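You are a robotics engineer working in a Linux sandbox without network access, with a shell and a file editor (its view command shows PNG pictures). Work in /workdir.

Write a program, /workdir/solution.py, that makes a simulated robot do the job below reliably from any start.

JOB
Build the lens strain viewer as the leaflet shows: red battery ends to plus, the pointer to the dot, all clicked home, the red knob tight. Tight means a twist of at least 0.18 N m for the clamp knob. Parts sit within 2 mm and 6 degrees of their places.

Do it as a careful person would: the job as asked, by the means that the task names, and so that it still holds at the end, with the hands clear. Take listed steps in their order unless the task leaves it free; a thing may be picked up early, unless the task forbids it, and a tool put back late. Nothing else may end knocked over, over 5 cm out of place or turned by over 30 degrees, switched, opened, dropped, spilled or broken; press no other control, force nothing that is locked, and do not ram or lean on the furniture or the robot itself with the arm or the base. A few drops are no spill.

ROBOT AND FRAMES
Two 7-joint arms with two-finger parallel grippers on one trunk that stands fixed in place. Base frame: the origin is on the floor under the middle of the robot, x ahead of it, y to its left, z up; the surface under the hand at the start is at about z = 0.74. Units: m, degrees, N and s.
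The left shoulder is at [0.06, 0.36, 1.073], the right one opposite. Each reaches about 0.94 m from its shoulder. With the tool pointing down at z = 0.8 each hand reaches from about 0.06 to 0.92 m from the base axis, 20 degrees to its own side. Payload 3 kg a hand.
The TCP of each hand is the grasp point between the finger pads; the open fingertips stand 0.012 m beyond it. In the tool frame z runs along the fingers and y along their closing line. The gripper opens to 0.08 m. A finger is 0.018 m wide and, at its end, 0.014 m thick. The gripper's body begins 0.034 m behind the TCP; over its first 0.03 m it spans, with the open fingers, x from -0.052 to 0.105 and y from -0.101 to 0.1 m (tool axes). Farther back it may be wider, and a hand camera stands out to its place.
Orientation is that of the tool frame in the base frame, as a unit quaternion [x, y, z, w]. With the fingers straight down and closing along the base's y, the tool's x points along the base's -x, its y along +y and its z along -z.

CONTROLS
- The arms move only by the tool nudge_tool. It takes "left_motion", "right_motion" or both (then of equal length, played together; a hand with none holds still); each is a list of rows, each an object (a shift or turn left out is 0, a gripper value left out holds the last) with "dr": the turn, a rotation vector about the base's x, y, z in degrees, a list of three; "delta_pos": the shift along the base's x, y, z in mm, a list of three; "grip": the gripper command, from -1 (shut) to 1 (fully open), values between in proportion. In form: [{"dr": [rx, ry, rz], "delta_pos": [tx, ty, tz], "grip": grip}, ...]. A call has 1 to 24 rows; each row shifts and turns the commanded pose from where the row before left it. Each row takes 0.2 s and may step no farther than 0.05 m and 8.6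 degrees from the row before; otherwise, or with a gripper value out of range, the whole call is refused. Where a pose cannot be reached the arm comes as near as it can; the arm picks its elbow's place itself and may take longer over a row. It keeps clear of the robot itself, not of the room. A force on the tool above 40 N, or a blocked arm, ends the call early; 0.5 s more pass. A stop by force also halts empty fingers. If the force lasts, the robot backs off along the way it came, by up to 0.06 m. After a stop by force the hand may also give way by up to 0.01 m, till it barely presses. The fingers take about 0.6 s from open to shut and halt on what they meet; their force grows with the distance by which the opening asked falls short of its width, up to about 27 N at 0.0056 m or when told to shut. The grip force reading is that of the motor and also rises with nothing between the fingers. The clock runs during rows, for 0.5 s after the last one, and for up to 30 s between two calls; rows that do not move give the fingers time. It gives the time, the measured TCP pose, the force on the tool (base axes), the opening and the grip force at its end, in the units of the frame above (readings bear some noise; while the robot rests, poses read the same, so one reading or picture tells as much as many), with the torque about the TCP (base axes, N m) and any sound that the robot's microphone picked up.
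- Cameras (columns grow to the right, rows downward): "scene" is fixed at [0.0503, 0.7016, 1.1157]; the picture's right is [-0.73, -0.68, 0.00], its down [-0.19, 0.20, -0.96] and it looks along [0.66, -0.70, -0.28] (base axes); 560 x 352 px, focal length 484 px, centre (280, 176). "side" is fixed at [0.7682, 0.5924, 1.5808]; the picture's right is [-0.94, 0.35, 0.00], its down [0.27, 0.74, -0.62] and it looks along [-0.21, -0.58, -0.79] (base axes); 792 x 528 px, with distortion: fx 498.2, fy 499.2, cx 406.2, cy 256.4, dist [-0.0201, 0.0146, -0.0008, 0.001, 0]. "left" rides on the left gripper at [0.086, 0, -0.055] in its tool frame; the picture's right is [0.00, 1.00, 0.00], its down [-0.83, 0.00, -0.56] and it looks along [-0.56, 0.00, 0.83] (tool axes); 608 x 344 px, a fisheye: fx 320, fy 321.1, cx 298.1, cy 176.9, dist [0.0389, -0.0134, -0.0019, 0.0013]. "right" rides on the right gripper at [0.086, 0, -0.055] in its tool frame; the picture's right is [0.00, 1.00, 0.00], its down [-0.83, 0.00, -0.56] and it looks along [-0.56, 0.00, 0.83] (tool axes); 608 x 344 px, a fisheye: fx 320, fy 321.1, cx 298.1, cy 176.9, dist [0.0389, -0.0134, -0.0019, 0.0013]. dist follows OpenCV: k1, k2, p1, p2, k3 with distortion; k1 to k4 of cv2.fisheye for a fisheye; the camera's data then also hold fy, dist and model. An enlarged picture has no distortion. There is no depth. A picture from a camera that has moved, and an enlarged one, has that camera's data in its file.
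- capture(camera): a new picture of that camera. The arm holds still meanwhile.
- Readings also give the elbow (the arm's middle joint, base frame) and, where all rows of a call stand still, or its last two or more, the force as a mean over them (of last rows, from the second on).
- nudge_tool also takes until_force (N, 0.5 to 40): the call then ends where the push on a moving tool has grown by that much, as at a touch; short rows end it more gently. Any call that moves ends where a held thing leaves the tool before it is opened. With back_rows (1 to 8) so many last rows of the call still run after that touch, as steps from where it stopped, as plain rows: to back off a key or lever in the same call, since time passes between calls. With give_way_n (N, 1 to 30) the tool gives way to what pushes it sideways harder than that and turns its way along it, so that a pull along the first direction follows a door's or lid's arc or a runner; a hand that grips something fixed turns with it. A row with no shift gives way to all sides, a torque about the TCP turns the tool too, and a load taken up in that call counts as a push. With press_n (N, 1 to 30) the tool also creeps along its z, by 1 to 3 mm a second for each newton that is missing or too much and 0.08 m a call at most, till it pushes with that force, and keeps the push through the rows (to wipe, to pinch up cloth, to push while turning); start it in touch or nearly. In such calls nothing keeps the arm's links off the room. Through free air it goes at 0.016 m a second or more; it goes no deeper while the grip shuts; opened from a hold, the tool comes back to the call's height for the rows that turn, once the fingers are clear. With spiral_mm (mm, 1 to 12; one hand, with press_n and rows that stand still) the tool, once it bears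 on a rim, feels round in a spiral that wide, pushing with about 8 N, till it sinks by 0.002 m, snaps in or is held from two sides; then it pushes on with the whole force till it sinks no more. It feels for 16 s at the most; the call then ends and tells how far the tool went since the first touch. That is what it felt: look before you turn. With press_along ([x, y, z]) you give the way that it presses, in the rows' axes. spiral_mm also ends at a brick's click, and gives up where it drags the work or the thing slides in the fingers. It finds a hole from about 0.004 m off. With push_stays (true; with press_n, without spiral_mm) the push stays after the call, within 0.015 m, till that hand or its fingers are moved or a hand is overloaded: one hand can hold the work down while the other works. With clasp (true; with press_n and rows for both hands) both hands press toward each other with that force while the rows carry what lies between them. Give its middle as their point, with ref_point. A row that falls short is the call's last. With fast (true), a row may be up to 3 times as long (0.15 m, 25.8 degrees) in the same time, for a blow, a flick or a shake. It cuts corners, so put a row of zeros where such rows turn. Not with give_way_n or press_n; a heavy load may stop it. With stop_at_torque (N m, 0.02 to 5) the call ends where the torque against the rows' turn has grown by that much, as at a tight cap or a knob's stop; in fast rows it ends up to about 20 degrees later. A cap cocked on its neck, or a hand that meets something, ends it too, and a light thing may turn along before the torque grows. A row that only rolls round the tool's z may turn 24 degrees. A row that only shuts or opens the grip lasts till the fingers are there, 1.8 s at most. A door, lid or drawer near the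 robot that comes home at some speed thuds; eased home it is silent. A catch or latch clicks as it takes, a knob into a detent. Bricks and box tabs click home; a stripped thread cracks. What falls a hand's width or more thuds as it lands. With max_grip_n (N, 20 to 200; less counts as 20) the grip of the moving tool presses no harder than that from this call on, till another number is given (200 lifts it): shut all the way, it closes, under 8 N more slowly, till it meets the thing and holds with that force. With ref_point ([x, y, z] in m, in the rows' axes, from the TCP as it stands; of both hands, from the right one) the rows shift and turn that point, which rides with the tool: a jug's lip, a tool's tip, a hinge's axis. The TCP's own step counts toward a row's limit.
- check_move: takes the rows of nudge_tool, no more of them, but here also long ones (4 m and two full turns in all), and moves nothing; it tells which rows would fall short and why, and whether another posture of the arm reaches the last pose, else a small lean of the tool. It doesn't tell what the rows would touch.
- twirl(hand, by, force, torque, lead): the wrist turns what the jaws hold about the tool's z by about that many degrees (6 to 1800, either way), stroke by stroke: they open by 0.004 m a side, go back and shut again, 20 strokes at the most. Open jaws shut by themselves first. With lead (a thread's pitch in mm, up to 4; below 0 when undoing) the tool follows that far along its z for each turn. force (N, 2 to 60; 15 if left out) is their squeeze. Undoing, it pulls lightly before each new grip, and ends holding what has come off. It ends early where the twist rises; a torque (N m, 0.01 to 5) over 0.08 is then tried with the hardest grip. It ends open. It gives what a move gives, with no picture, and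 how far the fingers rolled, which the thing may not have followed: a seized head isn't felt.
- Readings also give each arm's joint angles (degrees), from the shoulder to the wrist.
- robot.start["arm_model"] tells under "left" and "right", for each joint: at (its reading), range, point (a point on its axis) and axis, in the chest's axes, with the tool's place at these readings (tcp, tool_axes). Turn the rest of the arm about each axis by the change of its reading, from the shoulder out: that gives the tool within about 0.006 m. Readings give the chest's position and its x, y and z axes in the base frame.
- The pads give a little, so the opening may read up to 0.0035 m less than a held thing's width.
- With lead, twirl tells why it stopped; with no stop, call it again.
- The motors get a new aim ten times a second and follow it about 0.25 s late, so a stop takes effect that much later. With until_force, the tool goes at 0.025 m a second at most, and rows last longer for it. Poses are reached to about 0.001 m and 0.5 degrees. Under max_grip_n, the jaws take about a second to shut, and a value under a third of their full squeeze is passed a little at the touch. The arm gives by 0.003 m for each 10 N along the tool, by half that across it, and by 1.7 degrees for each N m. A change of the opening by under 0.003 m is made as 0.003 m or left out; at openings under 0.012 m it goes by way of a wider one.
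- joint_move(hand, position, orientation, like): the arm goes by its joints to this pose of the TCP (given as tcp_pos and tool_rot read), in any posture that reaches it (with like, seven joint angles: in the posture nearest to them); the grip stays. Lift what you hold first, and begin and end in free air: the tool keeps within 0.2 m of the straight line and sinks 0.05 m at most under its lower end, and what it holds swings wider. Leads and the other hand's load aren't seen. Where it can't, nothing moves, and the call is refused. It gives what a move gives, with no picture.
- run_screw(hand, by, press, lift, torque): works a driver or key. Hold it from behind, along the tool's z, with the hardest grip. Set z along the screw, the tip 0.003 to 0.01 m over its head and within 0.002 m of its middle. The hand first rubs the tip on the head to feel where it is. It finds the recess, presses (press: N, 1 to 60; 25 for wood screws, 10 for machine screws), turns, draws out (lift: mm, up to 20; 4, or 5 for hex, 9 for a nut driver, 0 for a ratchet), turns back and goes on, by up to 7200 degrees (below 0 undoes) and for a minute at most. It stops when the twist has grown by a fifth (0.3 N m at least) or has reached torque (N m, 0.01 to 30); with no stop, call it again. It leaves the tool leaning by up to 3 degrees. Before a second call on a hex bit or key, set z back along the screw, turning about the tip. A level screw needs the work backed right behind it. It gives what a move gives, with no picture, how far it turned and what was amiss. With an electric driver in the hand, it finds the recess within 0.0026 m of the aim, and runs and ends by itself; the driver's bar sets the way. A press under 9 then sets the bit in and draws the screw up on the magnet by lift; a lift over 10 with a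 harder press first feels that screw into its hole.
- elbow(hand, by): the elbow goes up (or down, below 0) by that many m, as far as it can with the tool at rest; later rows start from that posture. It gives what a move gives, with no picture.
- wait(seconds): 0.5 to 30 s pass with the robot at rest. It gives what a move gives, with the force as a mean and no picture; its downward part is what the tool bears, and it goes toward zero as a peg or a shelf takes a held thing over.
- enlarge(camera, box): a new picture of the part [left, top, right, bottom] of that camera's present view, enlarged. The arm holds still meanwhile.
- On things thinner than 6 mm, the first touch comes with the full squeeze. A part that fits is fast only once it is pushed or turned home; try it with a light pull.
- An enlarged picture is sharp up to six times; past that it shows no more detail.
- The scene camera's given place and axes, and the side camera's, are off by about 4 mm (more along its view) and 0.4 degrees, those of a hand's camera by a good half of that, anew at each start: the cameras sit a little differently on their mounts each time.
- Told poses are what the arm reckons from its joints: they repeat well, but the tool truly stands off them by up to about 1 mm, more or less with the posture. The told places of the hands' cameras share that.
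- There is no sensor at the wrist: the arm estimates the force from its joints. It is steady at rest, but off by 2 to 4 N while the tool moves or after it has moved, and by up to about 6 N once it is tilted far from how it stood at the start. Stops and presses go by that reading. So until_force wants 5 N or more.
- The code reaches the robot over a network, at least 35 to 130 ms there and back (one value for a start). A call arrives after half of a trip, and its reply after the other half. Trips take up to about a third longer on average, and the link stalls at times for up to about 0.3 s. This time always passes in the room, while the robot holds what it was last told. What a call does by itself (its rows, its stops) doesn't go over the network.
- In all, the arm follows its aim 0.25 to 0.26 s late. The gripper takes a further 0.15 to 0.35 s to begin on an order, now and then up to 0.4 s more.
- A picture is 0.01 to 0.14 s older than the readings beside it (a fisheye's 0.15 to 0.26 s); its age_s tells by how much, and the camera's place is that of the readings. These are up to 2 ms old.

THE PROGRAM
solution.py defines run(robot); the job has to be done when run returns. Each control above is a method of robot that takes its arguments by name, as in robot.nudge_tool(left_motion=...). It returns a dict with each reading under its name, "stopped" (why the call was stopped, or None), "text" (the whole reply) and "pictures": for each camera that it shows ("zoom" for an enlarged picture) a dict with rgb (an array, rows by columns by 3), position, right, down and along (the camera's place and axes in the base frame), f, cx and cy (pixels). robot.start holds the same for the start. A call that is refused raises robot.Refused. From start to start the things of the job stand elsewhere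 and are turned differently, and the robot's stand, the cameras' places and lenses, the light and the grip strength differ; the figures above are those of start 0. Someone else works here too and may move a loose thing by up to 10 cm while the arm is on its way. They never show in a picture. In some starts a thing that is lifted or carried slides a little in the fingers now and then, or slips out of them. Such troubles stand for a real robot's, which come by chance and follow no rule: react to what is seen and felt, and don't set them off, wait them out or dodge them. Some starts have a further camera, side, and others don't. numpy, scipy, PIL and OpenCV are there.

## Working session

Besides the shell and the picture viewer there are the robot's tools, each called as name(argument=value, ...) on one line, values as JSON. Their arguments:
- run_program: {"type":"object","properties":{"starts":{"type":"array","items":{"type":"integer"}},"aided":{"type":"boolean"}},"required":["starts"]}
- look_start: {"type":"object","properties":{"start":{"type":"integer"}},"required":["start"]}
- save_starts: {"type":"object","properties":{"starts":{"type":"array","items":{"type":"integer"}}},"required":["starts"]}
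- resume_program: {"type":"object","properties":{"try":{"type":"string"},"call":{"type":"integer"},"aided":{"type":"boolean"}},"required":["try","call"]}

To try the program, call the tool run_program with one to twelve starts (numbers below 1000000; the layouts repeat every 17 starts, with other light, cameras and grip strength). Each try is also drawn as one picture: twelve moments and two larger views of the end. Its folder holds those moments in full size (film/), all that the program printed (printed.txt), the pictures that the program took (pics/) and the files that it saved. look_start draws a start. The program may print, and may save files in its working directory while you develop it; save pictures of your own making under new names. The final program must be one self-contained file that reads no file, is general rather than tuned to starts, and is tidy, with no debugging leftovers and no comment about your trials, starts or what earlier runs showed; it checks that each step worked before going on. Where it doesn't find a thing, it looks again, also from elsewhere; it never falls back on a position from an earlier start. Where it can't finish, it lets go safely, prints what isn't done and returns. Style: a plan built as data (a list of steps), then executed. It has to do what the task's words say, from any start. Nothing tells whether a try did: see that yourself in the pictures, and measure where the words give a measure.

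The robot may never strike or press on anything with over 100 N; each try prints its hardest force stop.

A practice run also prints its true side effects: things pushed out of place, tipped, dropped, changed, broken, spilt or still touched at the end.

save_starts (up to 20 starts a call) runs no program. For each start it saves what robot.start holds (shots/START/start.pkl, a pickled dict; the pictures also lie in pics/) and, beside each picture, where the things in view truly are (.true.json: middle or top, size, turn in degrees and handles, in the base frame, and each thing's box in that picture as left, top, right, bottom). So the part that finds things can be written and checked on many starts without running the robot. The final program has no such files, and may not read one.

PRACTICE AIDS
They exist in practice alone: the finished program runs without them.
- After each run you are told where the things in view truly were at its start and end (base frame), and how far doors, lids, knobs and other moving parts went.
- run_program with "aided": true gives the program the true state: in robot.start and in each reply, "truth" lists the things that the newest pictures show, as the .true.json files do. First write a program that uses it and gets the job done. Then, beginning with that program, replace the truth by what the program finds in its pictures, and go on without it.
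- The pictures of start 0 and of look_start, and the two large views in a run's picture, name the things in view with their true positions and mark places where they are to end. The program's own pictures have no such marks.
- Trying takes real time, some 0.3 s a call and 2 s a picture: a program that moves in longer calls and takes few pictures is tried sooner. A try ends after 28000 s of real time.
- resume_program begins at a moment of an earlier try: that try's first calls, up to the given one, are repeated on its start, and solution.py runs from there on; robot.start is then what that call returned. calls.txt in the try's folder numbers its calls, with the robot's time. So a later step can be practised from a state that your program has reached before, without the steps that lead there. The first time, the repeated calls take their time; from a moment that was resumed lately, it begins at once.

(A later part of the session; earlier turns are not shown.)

```bash
cd /workdir && cat src/k_build.py src/l_plan.py
```

```text
# ---------------------------------------------------------------- handling the parts

class Builder(Scout):
    """Carries out the steps of the plan."""

    def __init__(self, robot):
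        super().__init__(robot)
        self.fast, self.knob_eased, self.squarings = set(), False, 0

    def build(self, step):
        """Does a step, and starts it again after a trouble; tells whether it is done."""
        self.room.lain, self.room.tried = [], []
        for _ in range(8):
            try:
                if self.room.area is None:
                    self.survey()
                if step.part not in self.room.built:
                    arm, hold = self.fetch(step)
                    self.insert(arm, step, inverse(self.seat(step)) @ hold.goal)
                if step.finish == "screw":
                    self.square_up()
                return True
            except Trouble as trouble:
                print(f"{step.part}: {trouble}")
                for arm in self.arms:
                    self.free_hand(arm)
                if isinstance(trouble, Lost):
                    break
        return False

    def free_hand(self, arm):
        """Lifts a hand clear and sets down what it holds: on a free spot, or failing that right below."""
        for way_out in (self.put_aside, self.put_below):
            try:
                if arm.load:
                    self.check_load(arm)
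                return way_out(arm)
            except Trouble as trouble:
                print(f"while freeing the {arm.side} hand: {trouble}")

    def check_load(self, arm):
        """Finds out whether a part is gone from the fingers, or has slid past the pads to where it is thinner."""
        arm.open_to(0)
        if arm.gap < 1:
            self.last_seen[arm.load.name], arm.load = arm.tool[:3, 3], None
        elif arm.slipped:
            arm.load = arm.load._replace(T=shift(z=22) @ arm.load.T, width=arm.gap + 0.7)
            self.sight_load(arm)

    def put_aside(self, arm):
        if arm not in self.parked:
            arm.aim = arm.tool
            arm.feel(35 * Z, 15, 5)
        if arm.load:
            errand = Freeing(self.room, arm, arm.load.name, arm.tool[:3, 3])
            goal = errand.goal(inverse(arm.load.T), arm.load.width, -1)[1]
            if goal is None:
                raise Trouble("there is no free spot")
            self.set_down(arm, goal)

    def put_below(self, arm):
        if arm.load:
            arm.feel((TABLE_HEIGHT - arm.tool[2, 3]) * Z, 8, 5)
            self.let_go(arm)

    # ---- taking a part

    def fetch(self, step):
        """Takes a part with a grip that can build it in. Where it lies badly, it is first set down better."""
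        for moves in range(5):
            if any(arm.load for arm in self.arms):
                raise Lost("a hand is not free")
            views = self.locate(step)
            errand, hold = self.choose(step, moves)
            self.pick(errand, hold, views)
            if isinstance(errand, Building):
                return errand.arm, hold
            self.set_down(errand.arm, hold.goal)
        raise Trouble("it does not come to lie so that it can be built in")

    def choose(self, step, moves):
        """The errand to do next with a part, and the hold for it."""
        room, name, seat = self.room, step.part, self.seat(step)
        kind, point = kind_of(name), room.middle(name)
        room.lain.append(room.place(name))
        leans = (0, 0) if step.finish == "screw" else (24 if moves < 3 and kind.shape is not COLUMN else 48, 48)
        errands = []
        for arm in self.arms_for(point):
            errands += [Building(room, arm, name, seat, leans[0]), Moving(room, arm, name, point),
                        Building(room, arm, name, seat, leans[1])]
        if not self.heading_known:
            errands = [errand for errand in errands if not isinstance(errand, Building)]
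        if kind.rests == (0,) and room.place(name)[2, 2] < 0.7:
            errands += [Tipping(room, arm, name, point) for arm in self.arms_for(point)]
        errands += [Freeing(room, arm, name, point) for arm in self.arms_for(point)]
        for margin, errand in product((1, -0.3), errands):
            hold = choose_hold(errand, margin)
            if hold:
                room.tried.append(room.place(name) @ hold.grip)
                return errand, hold
        self.survey()
        raise Trouble("no hand can get at it")

    def pick(self, errand, hold, views):
        room, arm, name = self.room, errand.arm, errand.name
        shape, T = room.things[name]
        way = way_in(T @ hold.grip)
        arm.open_to(hold.opening)
        self.go(arm, shift(*-40 * way) @ T @ hold.grip)
        view = arm.look(room.middle(name), shape.reach + 12)
        check, match = (fit(shape, T, each, (1.5, 0.8, 0.4), (2, 2, 2, 3, 3, 3), others=room.bodies(name))
                        for each in ([view], [view, *views]))
        if check.share < 0.45 and check.surplus < -10:
            raise Trouble("it is no longer where it was")
        tool = match.T @ hold.grip
        arm.trim(shift(*-40 * way) @ tool, 0.4)
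        if arm.feel(40 * way, 8, 4):
            if (tool[:3, 3] - arm.tool[:3, 3]) @ way > 3:
                arm.feel(-40 * way, 15, 5)
                self.survey()
                raise Trouble("the hand met something on its way down")
            arm.slide(-0.8 * way)
        shut = arm.open_to(0)
        arm.rest()
        least = 6 if isinstance(errand, (Freeing, Tipping)) else hold.width - 4.5
        if not (shut and least < arm.gap < hold.width + 2):
            arm.open_to(hold.opening)
            raise Trouble("the fingers did not close on it as planned")
        del room.things[name]
        arm.load = Load(name, shape, inverse(hold.grip), arm.gap + 0.7)
        if arm.feel(25 * Z, 14, 4):
            self.let_go(arm)
            raise Trouble("it did not come up with the hand")

    def sight_load(self, arm):
        """Measures how the part lies in the fingers; tells whether that worked."""
        load, kind = arm.load, kind_of(arm.load.name)
        view = arm.look(apply(arm.tool @ load.T, load.shape.middle), load.shape.reach + 10)
        slips = [shift(x, 0, z + 6) @ turn(Y, a) @ shift(z=-6)
                 for x, z, a in product((0, -5, 5), (0, -3, 4, 8), (0, -12, 12, -24, 24))]
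        match = likeliest([view], kind, [view.tool @ slip @ load.T for slip in slips], self.room.bodies(),
                          (2, 0.4, 2, 0.7, 5, 1), view.tool)
        if match.share < 0.55 or paintwork([view], kind, match.T, self.room.bodies()) < -0.45:
            return False
        T = keyed([view], kind, match.T, []) if kind.shape is DIMMER else None
        spin = 0 if T is None else heading((inverse(match.T) @ T)[:3, 0])
        arm.load = load._replace(T=inverse(view.tool) @ match.T @ turn(Z, spin if abs(spin) > 3 else 0.3 * spin))
        return True

    def let_go(self, arm):
        """Opens the fingers as far as there is space, records the part and lifts the hand off it."""
        load, tool = arm.load, arm.tool
        plays = (play for play in (16, 12, 8, 5) if self.room.hand_space(tool, load.width + play) > 2)
        arm.load = None
        arm.open_to(load.width + next(plays, 3.5))
        arm.rest(3)
        self.room.things[load.name] = (load.shape, tool @ load.T)
        arm.aim = arm.tool
        arm.feel(-32 * way_in(tool), 12, 5)

    def set_down(self, arm, goal):
        self.go(arm, shift(z=22) @ goal @ inverse(arm.load.T))
        self.sight_load(arm)
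        tool = shift(z=22) @ goal @ inverse(arm.load.T)
        if self.room.hand_space(shift(z=-21) @ tool, arm.gap) > 0:
            arm.move([tool], 5)
        if arm.feel(-34 * Z, 6):
            arm.slide(0.5 * Z)
        self.let_go(arm)

    # ---- building it in

    def insert(self, arm, step, spin):
        """Puts the held part into its seat, turned by `spin` about its own z."""
        self.approach(arm, step, spin)
        for attempt, twisted in enumerate((0, 0, 7, -7) if arm.load.shape is LAMP else (0, 0, 0, 0)):
            goal = self.sight_seat(arm, step, spin) @ turn(Z, twisted)
            clicks = self.link.clicks
            if self.lower(arm, step, goal, feeling=attempt > 0):
                done = {"click": self.click_in, "rest": self.rest_in, "screw": self.screw_on}[step.finish]
                if done(arm, step, goal, clicks):
                    return self.confirm(arm, step, goal)
            self.draw_out(arm, step, goal)
        raise Trouble("it does not go into its seat")

    def draw_out(self, arm, step, goal):
        """Lifts the part off its seat again, and makes sure that nothing comes along with it."""
        arm.aim = arm.tool
        arm.feel((step.entry + 10 - self.height(arm, goal)) * Z, 15, 3)
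        if not self.sight_support(arm, step):
            self.put_below(arm)
            raise Trouble(f"the {step.on} did not stay in its place")

    def approach(self, arm, step, spin):
        """Brings the part high over its seat and makes sure of the housing from there."""
        for _ in range(3):
            self.go(arm, shift(z=step.entry + 60) @ self.seat(step) @ spin @ inverse(arm.load.T))
            view = arm.look(self.room.place("housing")[:3, 3], 125)
            held = (arm.load.shape, view.tool @ arm.load.T)
            if self.fit_housing([view], [held]):
                if step.on == "filter arm":
                    self.fit_swivel([view], [held])
                return
            self.seek_housing(arm)
        raise Trouble("the housing does not show under the hand")

    def fit_swivel(self, views, hiding=()):
        """Measures how far the knob has dragged the filter arm round, within its play on the column."""
        T, others = self.room.place("filter arm"), [*self.room.bodies("filter arm"), *hiding]
        matches = [fit(ARM, T @ turn(Z, a), views, (2.5, 1.5, 0.8, 0.4), (0.5, 0.5, 0.5, 0.02, 0.02, 3), others=others)
                   for a in (0, -3, 3)]
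        self.room.correct("filter arm", max(matches, key=lambda match: match.share).T)

    def sight_seat(self, arm, step, spin):
        """Holds the part just over its seat, looks at both, and gives the pose at which the part is to end."""
        room = self.room
        for _ in range(3):
            before = arm.load.T
            tool = self.seat(step) @ spin @ inverse(before)
            if room.hand_space(tool, arm.gap) < -1 or room.posture(arm, tool) is None \
                    or (step.finish == "screw" and angle(tool[:3, 2], -Z) > 3):
                raise Trouble("the hand can't bring it home with this grip")
            heights = step.entry + np.arange(12, 61, 3)
            height = next((h for h in heights if room.load_space(arm, shift(z=h) @ tool) > 10), heights[-1])
            stop = arm.follow([shift(z=height) @ tool], 8, until_force=10)
            if stop:
                raise Trouble(f"the hand was stopped over its seat: {stop}")
            arm.rest(1)
            if not self.sight_load(arm):
                raise Trouble("it does not show well in the fingers")
            distance, turned = apart(before, arm.load.T)
            if distance > 5 or turned > 6:
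                continue
            if self.sight_support(arm, step):
                return self.seat(step) @ spin
            self.approach(arm, step, spin)
        raise Trouble(f"the {step.on} does not show well under it")

    def sight_support(self, arm, step):
        """Measures anew the thing that is to take the held part; tells whether it shows about where it was."""
        view = arm.look(self.seat(step)[:3, 3], 90)
        shape, T = self.room.things[step.on]
        match = fit(shape, T, [view], (2.5, 1.5, 0.8, 0.4), (2, 2, 0.5, 0.02, 0.02, 1),
                    others=[*self.room.bodies(step.on), (arm.load.shape, view.tool @ arm.load.T)])
        if match.share > 0.5:
            self.room.correct(step.on, match.T)
        return match.share > 0.5

    @staticmethod
    def height(arm, goal):
        """How far the held part is above its goal."""
        return (arm.tool @ arm.load.T)[2, 3] - goal[2, 3]

    def lower(self, arm, step, goal, feeling):
        """Lowers the part by way of its lead-in till it touches; tells whether its seat has taken it.

        Only the first pose is trimmed, since from there on the part is to follow what it leans on.
        """
        seat, before = pose(goal[:3, 3], self.room.place(step.on)[:3, :3]), arm.aim
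        for number, offset in enumerate(step.lead or [shift(z=step.entry + 2.5)]):
            tool = seat @ offset @ inverse(seat) @ goal @ inverse(arm.load.T)
            if arm.follow([tool @ inverse(before) @ arm.aim], 3, until_force=8) or arm.tool[2, 3] > tool[2, 3] + 2.5:
                return False
            if number == 0:
                arm.trim(tool, free=Z)
            before = tool
        arm.feel(-(step.entry + 4) * Z)
        if feeling and not step.lead and self.height(arm, goal) > step.bite:
            arm.nudge([STILL] * 4, press_n=9, spiral_mm=3, press_along=[0, 0, -1])
            arm.aim = arm.tool
        return self.height(arm, goal) <= step.bite

    def click_in(self, arm, step, goal, clicks):
        """Pushes the part till it clicks: held in the fingers, and failing that with the fingertips on its top."""
        def clicked():
            return self.link.clicks > clicks

        if not arm.press(clicked) and self.sight_load(arm) and not close_to(arm.tool @ arm.load.T, goal, 4.5, 8):
            return False
        self.let_go(arm)
        if not clicked():
            shape, T = self.room.things[step.part]
            top = np.r_[self.room.middle(step.part)[:2], apply(T, shape.points)[:, 2].max()]
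            arm.open_to(0)
            arm.move([frame(top + 30 * Z, -Z, arm.tool[:3, 0])], 10)
            arm.feel(-24 * Z)
            arm.press(clicked)
            arm.feel(32 * Z, 12, 5)
        if clicked():
            self.fast.add(step.part)
        else:
            print(f"{step.part}: pressed in fully, but no click was heard")
        return True

    def rest_in(self, arm, step, goal, clicks):
        if not arm.press(lambda: self.height(arm, goal) < 1.2):
            return False
        self.let_go(arm)
        return True

    def screw_on(self, arm, step, goal, clicks):
        """Runs the knob down till the twist rises at the thread's end, as told by the turns made or by the height."""
        load, arm.load = arm.load, None
        self.fast.add(step.part)
        self.room.things[step.part] = (load.shape, goal)
        tight, turns = False, 0
        for _ in range(6):
            rolled, resisted = arm.twirl(900, KNOB_TORQUE)
            turns += rolled / 360
            tight = resisted and (turns > THREAD_TURNS - 1 or (arm.tool @ load.T)[2, 3] - goal[2, 3] < 1.5)
            if tight:
                break
        arm.feel(32 * Z, 12, 5)
        if not tight:
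            raise Lost("it does not come tight")
        return True

    def confirm(self, arm, step, goal):
        """Makes sure by pictures that the part sits where it should, and records it as built in."""
        room, kind, fast = self.room, kind_of(step.part), step.part in self.fast
        point, doubtful = apply(goal, kind.shape.middle), step.finish == "click" and not fast
        tipped = [shift(*point + 6 * Z) @ turn(axis, a) @ shift(*-point) for axis, a in product((X, Y), (-18, 18))]

        def sits(views, T):
            starts = [T] + [tip @ T for tip in tipped if doubtful]
            match = likeliest(views, kind, starts, room.bodies(step.part), (2, 2, 2, 3, 3, 3))
            pointer = keyed(views, kind, match.T, room.bodies(step.part)) if kind.shape is DIMMER else None
            on_dot = pointer is None or angle(pointer[:3, 0], T[:3, 0]) < 7
            plain = match.share > (0.65 if len(views) == 1 else 0.5)
            return on_dot and plain and close_to(match.T, T, *((4, 9) if fast else (2.5, 5)))

        if doubtful or not sits([arm.look(point, kind.shape.reach + 15)], goal):
            views = list(self.look_round(arm, point, 200, 110, 2 + doubtful, step.part))
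            self.fit_housing(views)
            if not sits(views, self.seat(step)):
                raise (Lost if fast else Trouble)("it does not sit in its seat")
        room.things[step.part] = (kind.shape, self.seat(step))
        room.built.append(step.part)

    # ---- setting the filter arm square

    def square_up(self):
        """If the knob has dragged the ring off the lamp: eases the knob, centres the ring and tightens it again."""
        while True:
            offset = self.ring_offset()
            if not self.knob_eased:
                if offset < 1.5:
                    return
                print(f"filter arm: its ring is {offset:.1f} mm off the lamp")
                if self.squarings == 2:
                    return
                self.knob_eased, self.squarings = True, self.squarings + 1
                self.turn_knob(-120, EASING_TORQUE)
                self.centre_ring()
            if not self.turn_knob(900, KNOB_TORQUE):
                raise Trouble("it does not come tight again")
            self.knob_eased = False

    def ring_offset(self):
        """Looks how far the filter arm's ring stands sideways off the lamp's axis."""
        room = self.room
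        arm = min(self.arms, key=lambda each: each in self.parked)
        views = list(self.look_round(arm, room.middle("filter arm"), 200, 140, 2, "filter arm"))
        if not self.fit_housing(views):
            self.seek_housing(arm)
        self.fit_swivel(views)
        return abs((inverse(room.place("filter arm")) @ room.place("lamp"))[1, 3])

    def reach_round(self, point, gap):
        """Lowers open fingers round a point, upright and closing across the filter arm; gives the arm."""
        room = self.room
        for arm, yaw in product(sorted(self.arms, key=lambda each: each in self.parked), (-90, 90)):
            tool = upright(point, heading(room.place("housing")[:3, 0]) + yaw * arm.out)
            if room.hand_space(tool, gap) > 2 and room.posture(arm, tool) is not None:
                arm.open_to(gap)
                self.go(arm, shift(z=35) @ tool)
                arm.trim(shift(z=35) @ tool)
                if arm.feel(-35 * Z, 8, 4):
                    raise Trouble("the hand met something on its way down")
                arm.trim(tool)
                return arm
        raise Trouble("no hand can get at it")

    def turn_knob(self, by, torque):
        """Turns the knob where it sits on the column; tells whether it resisted with that torque."""
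        arm = self.reach_round(apply(self.room.place("clamp knob"), 16 * Z), 44)
        resisted = arm.twirl(by, torque)[1]
        arm.feel(32 * Z, 12, 5)
        return resisted

    def centre_ring(self):
        """Shuts the fingers on the filter arm's ring, right over the lamp."""
        arm = self.reach_round(np.r_[self.room.place("lamp")[:2, 3], self.room.place("filter arm")[2, 3] + 14], 76)
        arm.open_to(0)
        arm.rest()
        arm.open_to(76)
        arm.feel(50 * Z, 12, 5)


# ---------------------------------------------------------------- the plan, in the leaflet's order

KNOB_TORQUE = 0.27  # N m, with a margin over the 0.18 asked for, since the wrist's reading is rough
EASING_TORQUE = 0.45  # enough to undo that, and too little to spin the viewer on the table
THREAD_PITCH, THREAD_TURNS = 1.0, 6


def wall_end_first(side):
    """A battery's way in: its outer end dips in and goes against the wall, so that the other clears the divider."""
    return [shift(0, side * outward, height) @ turn(X, -side * tilt)
            for outward, height, tilt in ((-1, 25, 6), (-1, 14.5, 6), (1.7, 14.5, 6), (1.7, 11.5, 0))]


# on: the thing that takes the part. seat: the part's pose in that thing's frame. entry: how far over the seat the two
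# begin to fit closely. bite: from how far over the seat the part is surely guided. finish: how it goes home.
# lead: the shifts and turns off the seat, in that thing's axes, by which it goes in, unless it goes straight down.
Step = namedtuple("Step", "part on seat entry bite finish lead", defaults=[()])
PLAN = [
    Step("battery 1", "housing", frame((-37, -28.5, -12.5), -Y), 19.5, 9, "click", wall_end_first(-1)),
    Step("battery 2", "housing", frame((-37, 28.5, -12.5), -Y), 19.5, 9, "click", wall_end_first(1)),
    Step("cover", "housing", shift(-37, 0, -3.3) @ turn(Z, 90), 3.3, 2.4, "click"),
    Step("dimmer knob", "housing", shift(33, -66, -0.3) @ turn(Z, 180), 9, 6, "click"),
    Step("lamp", "housing", shift(31, 0, 7.6), 7.8, 6.7, "click"),
    Step("diffuser cup", "housing", shift(31), 7.7, 5, "rest"),
    Step("teal ring", "diffuser cup", shift(z=19), 9, 6, "rest"),
    Step("column", "housing", shift(31, 68, -16.4), 16.4, 12, "click"),
    Step("filter arm", "column", shift(z=96.2) @ turn(Z, -90), 23, 18, "rest"),
    Step("clamp knob", "column", shift(z=120.2), 15, 10, "screw"),
    Step("yellow ring", "filter arm", shift(68, 0, 2), 8, 5, "rest"),
    Step("eyepiece", "yellow ring", shift(z=12), 7, 4, "rest"),
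]


def run(robot):
    builder = Builder(robot)
    for number, step in enumerate(PLAN):
        if not builder.build(step):
            print("Not done:", ", ".join(left.part for left in PLAN[number:]))
            break
        print(f"{step.part}: built in")
    try:
        builder.park()
    except Trouble as trouble:
        print(f"The hands are not back at rest: {trouble}")
```

```bash
cd /workdir && cat src/i_grip.py src/e_kinds.py; cat dev/w286.py dev/sq.py dev/mk.sh
```

```text
# ---------------------------------------------------------------- choosing a grip

# The tool in the part's frame, the opening on the part and on the way to it, and where the part is to go.
Hold = namedtuple("Hold", "grip width opening goal price")
LEANS = {lean: turn(Y, 180 + lean) for lean in range(-180, 180, 6)}


def way_in(tool):
    """The direction, as near to straight down as can be, in which the open fingers pass a part."""
    return unit(-Z + tool[:3, 1] * tool[2, 1])


def awkward(arm, tool):
    """A small price for turning the hand away from the middle of its range."""
    return abs(wrap(heading(tool[:3, 1]) - 90 + 45 * arm.out)) / 30


def true_grips(kind, T):
    """Gives (price, grasp, lean, grip) for the grips across a part's axis at which the fingers point down."""
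    level = turn(Z, heading(T[2, :2]) if kind.round and np.hypot(*T[2, :2]) > 0.06 else 0)
    for spin, (lean, leaning) in product(np.arange(0, 360, kind.spin), LEANS.items()):
        axes = level @ turn(Z, spin) @ leaning
        tool = T @ axes
        if tool[2, 2] < -0.55 and abs(tool[2, 1]) < 0.45:
            price = 0.2 * angle(tool[:3, 2], -Z) + 40 * abs(tool[2, 1])
            for grasp, (back, more) in product(kind.grasps, ((0, 0), (1.5, 7), (3, 18))):
                grip = pose(apply(level, grasp.point) - (grasp.depth + back) * axes[:3, 2], axes[:3, :3])
                yield price + grasp.price + more, grasp, lean, grip


def rough_grips(shape, T, pitches):
    """Gives (price, width, grip) for grips from any side, where the fingers meet a part on nearly opposite points."""
    points, length = apply(T, shape.points), np.ptp(shape.points[:, 0])
    places = apply(T, shape.middle + np.outer((0, -0.36, 0.36) if length > 80 else [0], length * X))
    for place, yaw, pitch, aside, depth in product(places, range(0, 360, 8), pitches, (0, 3, -3, 6, -6), (5, 8)):
        tool = upright(place, yaw, pitch) @ shift(aside, 0, -depth)
        between = apply(inverse(tool), points)
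        between = between[(np.abs(between[:, 0]) < 9) & (np.abs(between[:, 2] - 3) < 9)]
        if len(between) > 20 and np.ptp(between[:, 1]) < 72:
            low, high = between[:, 1].min(), between[:, 1].max()
            left, right = (between[np.abs(between[:, 1] - end) < 0.7] for end in (low, high))
            price = angle(right.mean(0) - left.mean(0), Y) + 40 / min(len(left), len(right))
            yield price + 0.3 * abs(pitch) + 3 * abs(aside) + 2 * (depth - 5), high - low, \
                inverse(T) @ tool @ shift(y=(low + high) / 2)


def opening_for(room, arm, name, grip, width, margin):
    """The widest handy opening with which the hand can come to a grip, and a price for the lack of space; or None."""
    shape, T = room.things[name]
    tool = T @ grip
    if room.hand_space(tool, width, name) < margin or shape.distance(apply(grip, PALM.points)).min() < 2:
        return None
    way = [shift(*-back * way_in(tool)) @ tool for back in (0, 3, 14, 26, 40)]
    for play, price in ((9, 0), (6, 5), (4, 12), (2.5, 25)):
        opening = min(80, width + 2 * play)
        if all(room.hand_space(each, opening, name) > margin
               and shape.distance(apply(inverse(T) @ each, finger_points(opening))).min() > 1 for each in way):
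            reached = all(room.posture(arm, each) is not None for each in (way[0], way[-1])) \
                and room.open_above(way[-1], opening, name)
            return (opening, price + 6 * max(0, 3.5 - room.hand_space(way[1], opening, name))) if reached else None
    return None


def choose_hold(errand, margin):
    """The cheapest hold with which an errand can be done, or None. Tool poses that were tried before cost more."""
    room, arm, name = errand.room, errand.arm, errand.name

    def extra(grip):
        tool = room.place(name) @ grip
        return awkward(arm, tool) + 30 * sum(d < 12 and a < 14 for d, a in (apart(tool, other) for other in room.tried))

    options = [(price + extra(grip), width, grip) for price, width, grip in errand.grips() if price < np.inf]
    best = Hold(None, None, None, None, np.inf)
    for price, width, grip in sorted(options, key=lambda option: option[0]):
        if price >= best.price:
            break
        way = opening_for(room, arm, name, grip, width, margin)
        if way:
            opening, tight = way
            more, goal = errand.goal(grip, width, margin, best.price - price - tight)
            if goal is not None:
                best = Hold(grip, width, opening, goal, price + tight + more)
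    return best if best.price < np.inf else None


class Errand:
    """What an arm is to do with a part. It puts a price on each grasp, and on each pose at which the part may end."""
    margin = 1.0

    def __init__(self, room, arm, name):
        self.room, self.arm, self.name, self.kind = room, arm, name, kind_of(name)
        self.known = {}

    def grips(self):
        """Gives (price, width, grip) for each grip that may serve."""
        for price, grasp, lean, grip in true_grips(self.kind, self.room.place(self.name)):
            yield price + self.price(grasp, lean), grasp.width, grip

    def fits(self, tool, width, margin):
        """Whether the arm can come down to this pose and let go there."""
        key = (tool.round(1) + 0.0).tobytes(), margin
            self.known[key] = self.room.hand_space(tool, width + 5, self.name) > min(margin, self.margin) \
                and all(self.room.posture(self.arm, shift(z=up) @ tool) is not None for up in (0, 70)) \
                and self.room.open_above(tool, width + 5, self.name)

    def goal(self, grip, width, margin, budget=np.inf):
        """The price and the pose of the cheapest end that the hand can reach with this grip."""
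        for price, T in sorted(self.goals(grip), key=lambda goal: goal[0]) if budget > 0 else ():
            if price < budget and self.fits(T @ grip, width, margin) and self.leads_on(T):
                return price, T
        return np.inf, None

    def leads_on(self, T):
        return True


class Building(Errand):
    """The errand of taking a part to its seat, with the tool leaning by so much at most."""
    margin = 0.3

    def __init__(self, room, arm, name, seat, lean):
        super().__init__(room, arm, name)
        self.seat, self.lean = seat, lean

    def price(self, grasp, lean):
        tilt = angle(self.seat[:3, 2], Z)
        lean = min(abs(wrap(lean - tilt)), abs(wrap(lean + tilt)))
        return 0.8 * lean if grasp.price < 20 and lean < self.lean + 1 else np.inf

    def goals(self, grip):
        seat = self.seat if self.kind.period else self.seat @ turn(Z, -heading(grip[:3, 1]))
        for a in np.arange(0, 360, self.kind.period or 15):
            tool = seat @ turn(Z, a) @ grip
            if abs(tool[2, 1]) < 0.02 and tool[2, 2] < -0.5:
                yield awkward(self.arm, tool), seat @ turn(Z, a)


class Moving(Errand):
    """The errand of setting a part down on a free spot near a point, so that it can be taken better from there."""

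    def __init__(self, room, arm, name, near):
        super().__init__(room, arm, name)
        self.spots = free_spots(room, arm, name, near)

    def pitches(self, lean):
        """Gives (price, pitch) for the tool at which the part comes down on, or nearly on, a side that it rests on."""
        return [(70 * rank + 2 * abs(off), pitch)
                for rank, tilt in enumerate(self.kind.rests) for off in range(-18, 19, 6)
                for pitch in {wrap(lean + tilt + off), wrap(lean - tilt + off)} if -55 < pitch < 43]

    def price(self, grasp, lean):
        return min(self.pitches(lean), default=[np.inf])[0]

    def leads_on(self, T):
        """Whether the hand could go on from this pose: stand the part up, or take a long one either way round."""
        middle, lying = apply(T, self.kind.shape.middle), T[2, 2] < 0.5
        if lying and not self.kind.rests[0]:
            tools = [upright(middle + 6 * Z, heading(T[:3, 2]), 48)]
        elif lying or not self.kind.round:
            tools = [upright(middle + 12 * Z, heading(T[:3, 2 if lying else 0]) + a) for a in (0, 180)]
        else:
            tools = []
        return all(self.room.hand_space(tool, 60, self.name) > 1 and self.room.open_above(tool, 60, self.name)
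                   and all(self.room.posture(self.arm, shift(z=up) @ tool) is not None for up in (0, 40))
                   for tool in tools)

    def attitudes(self, grip):
        """Gives (further price, attitude) for the tool as it sets the part down, at whatever heading."""
        lean = round(heading((-grip[2, 2], grip[2, 0])))
        return [(price - self.price(None, lean), turn(Y, 180 + pitch)) for price, pitch in self.pitches(lean)]

    def goals(self, grip):
        for (price, attitude), yaw in product(self.attitudes(grip), range(0, 360, 45)):
            T = turn(Z, yaw) @ attitude @ inverse(grip)
            low = np.r_[apply(T, self.kind.shape.middle)[:2], apply(T, self.kind.shape.points)[:, 2].min()]
            for rank, spot in enumerate(self.spots):
                goal = shift(*spot - low) @ T
                again = sum(close_to(goal, before, 40, 25) for before in self.room.lain)
                yield price + 3 * rank + 20 * again + awkward(self.arm, T @ grip), goal


class Freeing(Moving):
    """The errand of taking a hemmed-in part with whatever grip there is space for, and setting it down as it lay."""

    def __init__(self, room, arm, name, near):
        super().__init__(room, arm, name, near)
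        fresh = [spot for spot in self.spots if all(np.linalg.norm(spot - tool[:3, 3]) > 50 for tool in room.tried)]
        self.spots = fresh or self.spots

    def grips(self):
        return rough_grips(self.kind.shape, self.room.place(self.name), (0, 20, -20, 40))

    def attitudes(self, grip):
        tool = self.room.place(self.name) @ grip if self.name in self.room.things else self.arm.tool
        return [(0, turn(Y, 180 + heading((-tool[2, 2], tool[2, 0]))))]

    def leads_on(self, T):
        return True


class Tipping(Moving):
    """The errand of turning a flat part that fell on its back or side so far over that it settles the right way up."""
    ATTITUDES = np.array([turn(Y, 180 + pitch) @ turn(X, roll) for pitch in range(-72, 73, 6) for roll in (0, -30, 30)])
    UPS = ATTITUDES[:, 2, :3].T
    HAND_LOWS = (np.r_[PALM.points, finger_points(45)] @ UPS).min(0)

    def prices(self, grip):
        """Prices each attitude by the part's tilt: endless where it might fall back or the hand would touch first."""
        lows = (apply(inverse(grip), self.kind.shape.points) @ self.UPS).min(0)
        tilts = np.degrees(np.arccos(np.clip(grip[2, :3] @ self.UPS, -1, 1)))
        return np.where((lows < self.HAND_LOWS - 6) & (tilts < 78), np.maximum(0.2 * tilts, 2 * tilts - 112), np.inf)

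    def grips(self):
        for price, width, grip in rough_grips(self.kind.shape, self.room.place(self.name), (0, -20, 25, 38, 48)):
            yield price + self.prices(grip).min(), width, grip

    def attitudes(self, grip):
        prices = self.prices(grip)
        return [(prices[k] - prices.min(), self.ATTITUDES[k]) for k in np.argsort(prices)[:3]]

    def leads_on(self, T):
        return True


def free_spots(room, arm, name, near):
    """Flat spots for a part near a point, with space round them, and away from tall things that cramp the hand."""
    shape = kind_of(name).shape
    spots = grid(*(np.arange(a, b, 20.0) for a, b in zip(room.area.min(0), room.area.max(0))), [TABLE_HEIGHT])
    reach = np.linalg.norm(spots[:, :2] - arm.chain.points[0, :2], axis=1)
    spots = spots[(reach > 400) & (reach < 680)]
    space = np.array([cv2.pointPolygonTest(room.area, (float(x), float(y)), True) - 20 for x, y, _ in spots])
    for board, place in (body for body in room.bodies() if body[0] in (LEFT_BOARD, RIGHT_BOARD)):
        inside = 125 - np.abs(apply(inverse(place), spots)[:, :2]).max(1)
        spots[inside > 0, 2] = place[2, 3]
        space = np.minimum(space, np.abs(inside) + 15)
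    points = np.concatenate([apply(place, other.points) for other, place in room.bodies(name)])
    low, tall = (KDTree(np.r_[points[points[:, 2] > TABLE_HEIGHT + height, :2], [(0, 0)]]).query(spots[:, :2])[0]
                 for height in (13, 55))
    space = np.minimum(space, low) - shape.reach
    headroom = np.min([tall + 50, spots[:, 1] - room.area[:, 1].min(), room.area[:, 1].max() - spots[:, 1]], 0)
    worth = np.minimum(space, 50) + 0.4 * np.minimum(headroom, 190) - 0.06 * np.linalg.norm(spots - near, axis=1)
    chosen = []
    for k in np.argsort(-worth):
        if space[k] > 10 and len(chosen) < 5 and all(np.linalg.norm(spots[k] - c) > 70 for c in chosen):
            chosen.append(spots[k])
    return chosen


# ---------------------------------------------------------------- what is known of each part beforehand

def facings(count):
    """Poses whose z axes cover the sphere, the upright ones first, each with a level y axis."""
    k = np.arange(count) + 0.5
    tilts, yaws = np.degrees(np.arccos(1 - 2 * k / count)), 137.508 * k
    return [np.eye(4), turn(Y, 180)] + [turn(Z, yaw) @ turn(Y, tilt) for yaw, tilt in zip(yaws, tilts)]


def spun(period, leans, step=8):
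    """Poses of a flat or long thing, at any heading."""
    return [turn(Z, yaw) @ lean for lean in leans for yaw in np.arange(0, period, step)]


# The fingers close across a part's z axis, on a point that lies `depth` beyond the TCP.
# A grasp with a price under 20 may build the part in; the others serve only to move it.
Grasp = namedtuple("Grasp", "point width depth price")


def grasps(width, depth, prices):
    """Grasps on the axis, at the heights for which prices are given."""
    return [Grasp((0, 0, height), width, depth, price) for height, price in prices.items()]


@dataclass
class Kind:
    name: str
    shape: Shape
    poses: list            # how it may lie, for the search in the pictures
    grasps: list
    spin: float = 15       # the turn about z from one closing line to the next
    period: float = 0      # the turn about z after which it fits its seat again; 0 for any
    rests: tuple = (0, 90)  # the tilts of z at which it can be set down, best first
    hollows: tuple = ()    # (x, z, radius) of openings, through which anything may show

    @property
    def round(self):
        return self.spin < 90

    @property
    def colours(self):
        return {solid.colour for solid in self.shape.solids} - {None, "any"}


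ANY_WAY = facings(150)
FLAT = [np.eye(4), turn(X, 20), turn(X, -20)]
FALLEN = [turn(Y, 10) @ turn(X, 180), turn(Y, -11) @ turn(X, 90), turn(Y, -11) @ turn(X, -90),
          turn(Y, -25), turn(Y, -50), turn(Y, 25)]
KINDS = {kind.name: kind for kind in (
    Kind("battery", BATTERY, spun(180, [turn(Y, tilt) for tilt in (90, 72, 108, 55, 125)]) + [np.eye(4)],
         grasps(14.5, 7.5, {0: 0, 4: 8, -4: 8, 10: 20, -10: 20, 17: 28, -17: 28}), rests=(90,)),
    Kind("cover", COVER, spun(180, FLAT + [turn(Y, 12), turn(Y, -12)], 6),
         [Grasp((x, 0, 13.5), 8, 6, abs(x)) for x in (0, -12, 12)], 180, 180, (0,)),
    Kind("dimmer knob", DIMMER, ANY_WAY, grasps(24, 6, {9: 0, 12: 8, 6: 20}), period=360),
    Kind("lamp", LAMP, ANY_WAY, grasps(26, 6, {8: 0, 10.5: 8, 4.5: 20}), period=180),
    Kind("diffuser cup", CUP, ANY_WAY, grasps(46, 6, {16: 0, 21: 8, 9: 20})),
    Kind("teal ring", TEAL, ANY_WAY, grasps(55, 6, {8: 0, 10.5: 8, 4: 20}), hollows=((0, 13, 20), (0, 0, 21))),
    Kind("column", COLUMN, spun(90, [np.eye(4)]) + spun(360, [turn(Y, 88)], 5),
         grasps(10, 6, {107: 0}) + grasps(16, 6, {70: 15}), 90, 90, (90,)),
    Kind("filter arm", ARM, spun(360, FLAT + FALLEN), grasps(25.2, 6, {17: 0}), 180, 360, (0,),
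         ((68, 0, 22), (68, 10, 22))),
    Kind("clamp knob", CLAMP, ANY_WAY, grasps(28, 6, {10: 0, 12.5: 8, 7.5: 20})),
    Kind("yellow ring", YELLOW, ANY_WAY, grasps(52, 6, {15.5: 0, 17: 8, 11: 20}), hollows=((0, 19, 18), (0, 0, 18))),
    Kind("eyepiece", EYEPIECE, ANY_WAY, grasps(48, 3, {27.5: 0}) + grasps(44, 6, {14: 20}),
         hollows=((0, 19, 15), (0, 0, 14))))}


def kind_of(name):
    return KINDS[name.rstrip(" 12")]
exec(open('/workdir/dev/lib.py').read())
import time
b=replayer('076_start286',286); room=b.room; th,room.area,room.built,M=pickle.load(open('dev/s286.pkl','rb'))
room.things={n:(SHP.get(n) or kind_of(n).shape,T) for n,T in th.items()}; arm=b.arms[1]; k=kind_of('eyepiece'); p=room.middle('eyepiece'); b.heading_known=True
if __name__=='__main__':
  for d in(185,230,280):
    print(d,[(pt,len(room.vantages(arm,p,d,20,'eyepiece',pitches=(pt,)))) for pt in(-36,-28,-14,0,16,28,40,52,64)])
  b.survey=lambda:None; t=time.time()
  e,h=b.choose(STEP['eyepiece'],0); tool=room.place('eyepiece')@h.grip; print(type(e).__name__,e.arm.side,h.price,h.opening,tool[:3],time.time()-t,arm.chain.solve(tool))
# square-up test: resume a clean run just after the knob's last twirl
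START=int(open('/workdir/dev/sq_start.txt').read())
def swtruth(tag):
    t={x['name']:x for x in DEV['b'].link.robot.capture(camera='scene')['truth']}; DEV['calls']+=1
    g=lambda n:(np.round(np.array(t[n]['centre'])*1000).astype(int).tolist(),t[n]['yaw'],t[n]['tilt']) if n in t else None
    print('   TRUTH',tag,'arm',g('filter arm'),'col',g('square column'),'hous',g('viewer housing'),'knob',g('clamp knob'))
wrapm(Builder,'ring_offset',lambda s,r,t:(print('ring_offset %.2f'%r,'%.0fs'%t,'arm yaw %.1f housing yaw %.1f'%(heading(s.room.place('filter arm')[:3,0]),heading(s.room.place('housing')[:3,0]))),swtruth('')))
wrapm(Builder,'turn_knob',lambda s,r,t,by,q:swtruth('turn_knob %d %s'%(by,r)))
wrapm(Builder,'centre_ring',lambda s,r,t:swtruth('centred'))
def run(robot):
    st=pickle.load(open('/workdir/shots/%d/start.pkl'%START,'rb'))
    for k in('arm_model','pictures'): robot.start[k]=st[k]
    b=Builder(robot); t={x['name']:x for x in robot.capture(camera='scene')['truth']}
    c=np.array(t['viewer housing']['centre'])*1000
    b.room.things['housing']=(HOUSING,shift(c[0],c[1],778)@turn(Z,t['viewer housing']['yaw']+90))
    for step in PLAN[:10]:
        b.room.things[step.part]=(kind_of(step.part).shape,b.seat(step)); b.room.built.append(step.part)
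    swtruth('start')
    M=pickle.load(open('/workdir/runs/073_start274/mounts.pkl','rb'))
    for a in b.arms: a.mount,a.cast=M[a.side]; b.calibrated.add(a)
    b.survey()
    for step in PLAN[9:]:
        done=b.build(step); print(step.part,done)
        if not done: break
    b.park()
#!/bin/bash
cd /workdir; cat src/[a-y]_*.py dev/hooks.py "$@" > solution.py
```

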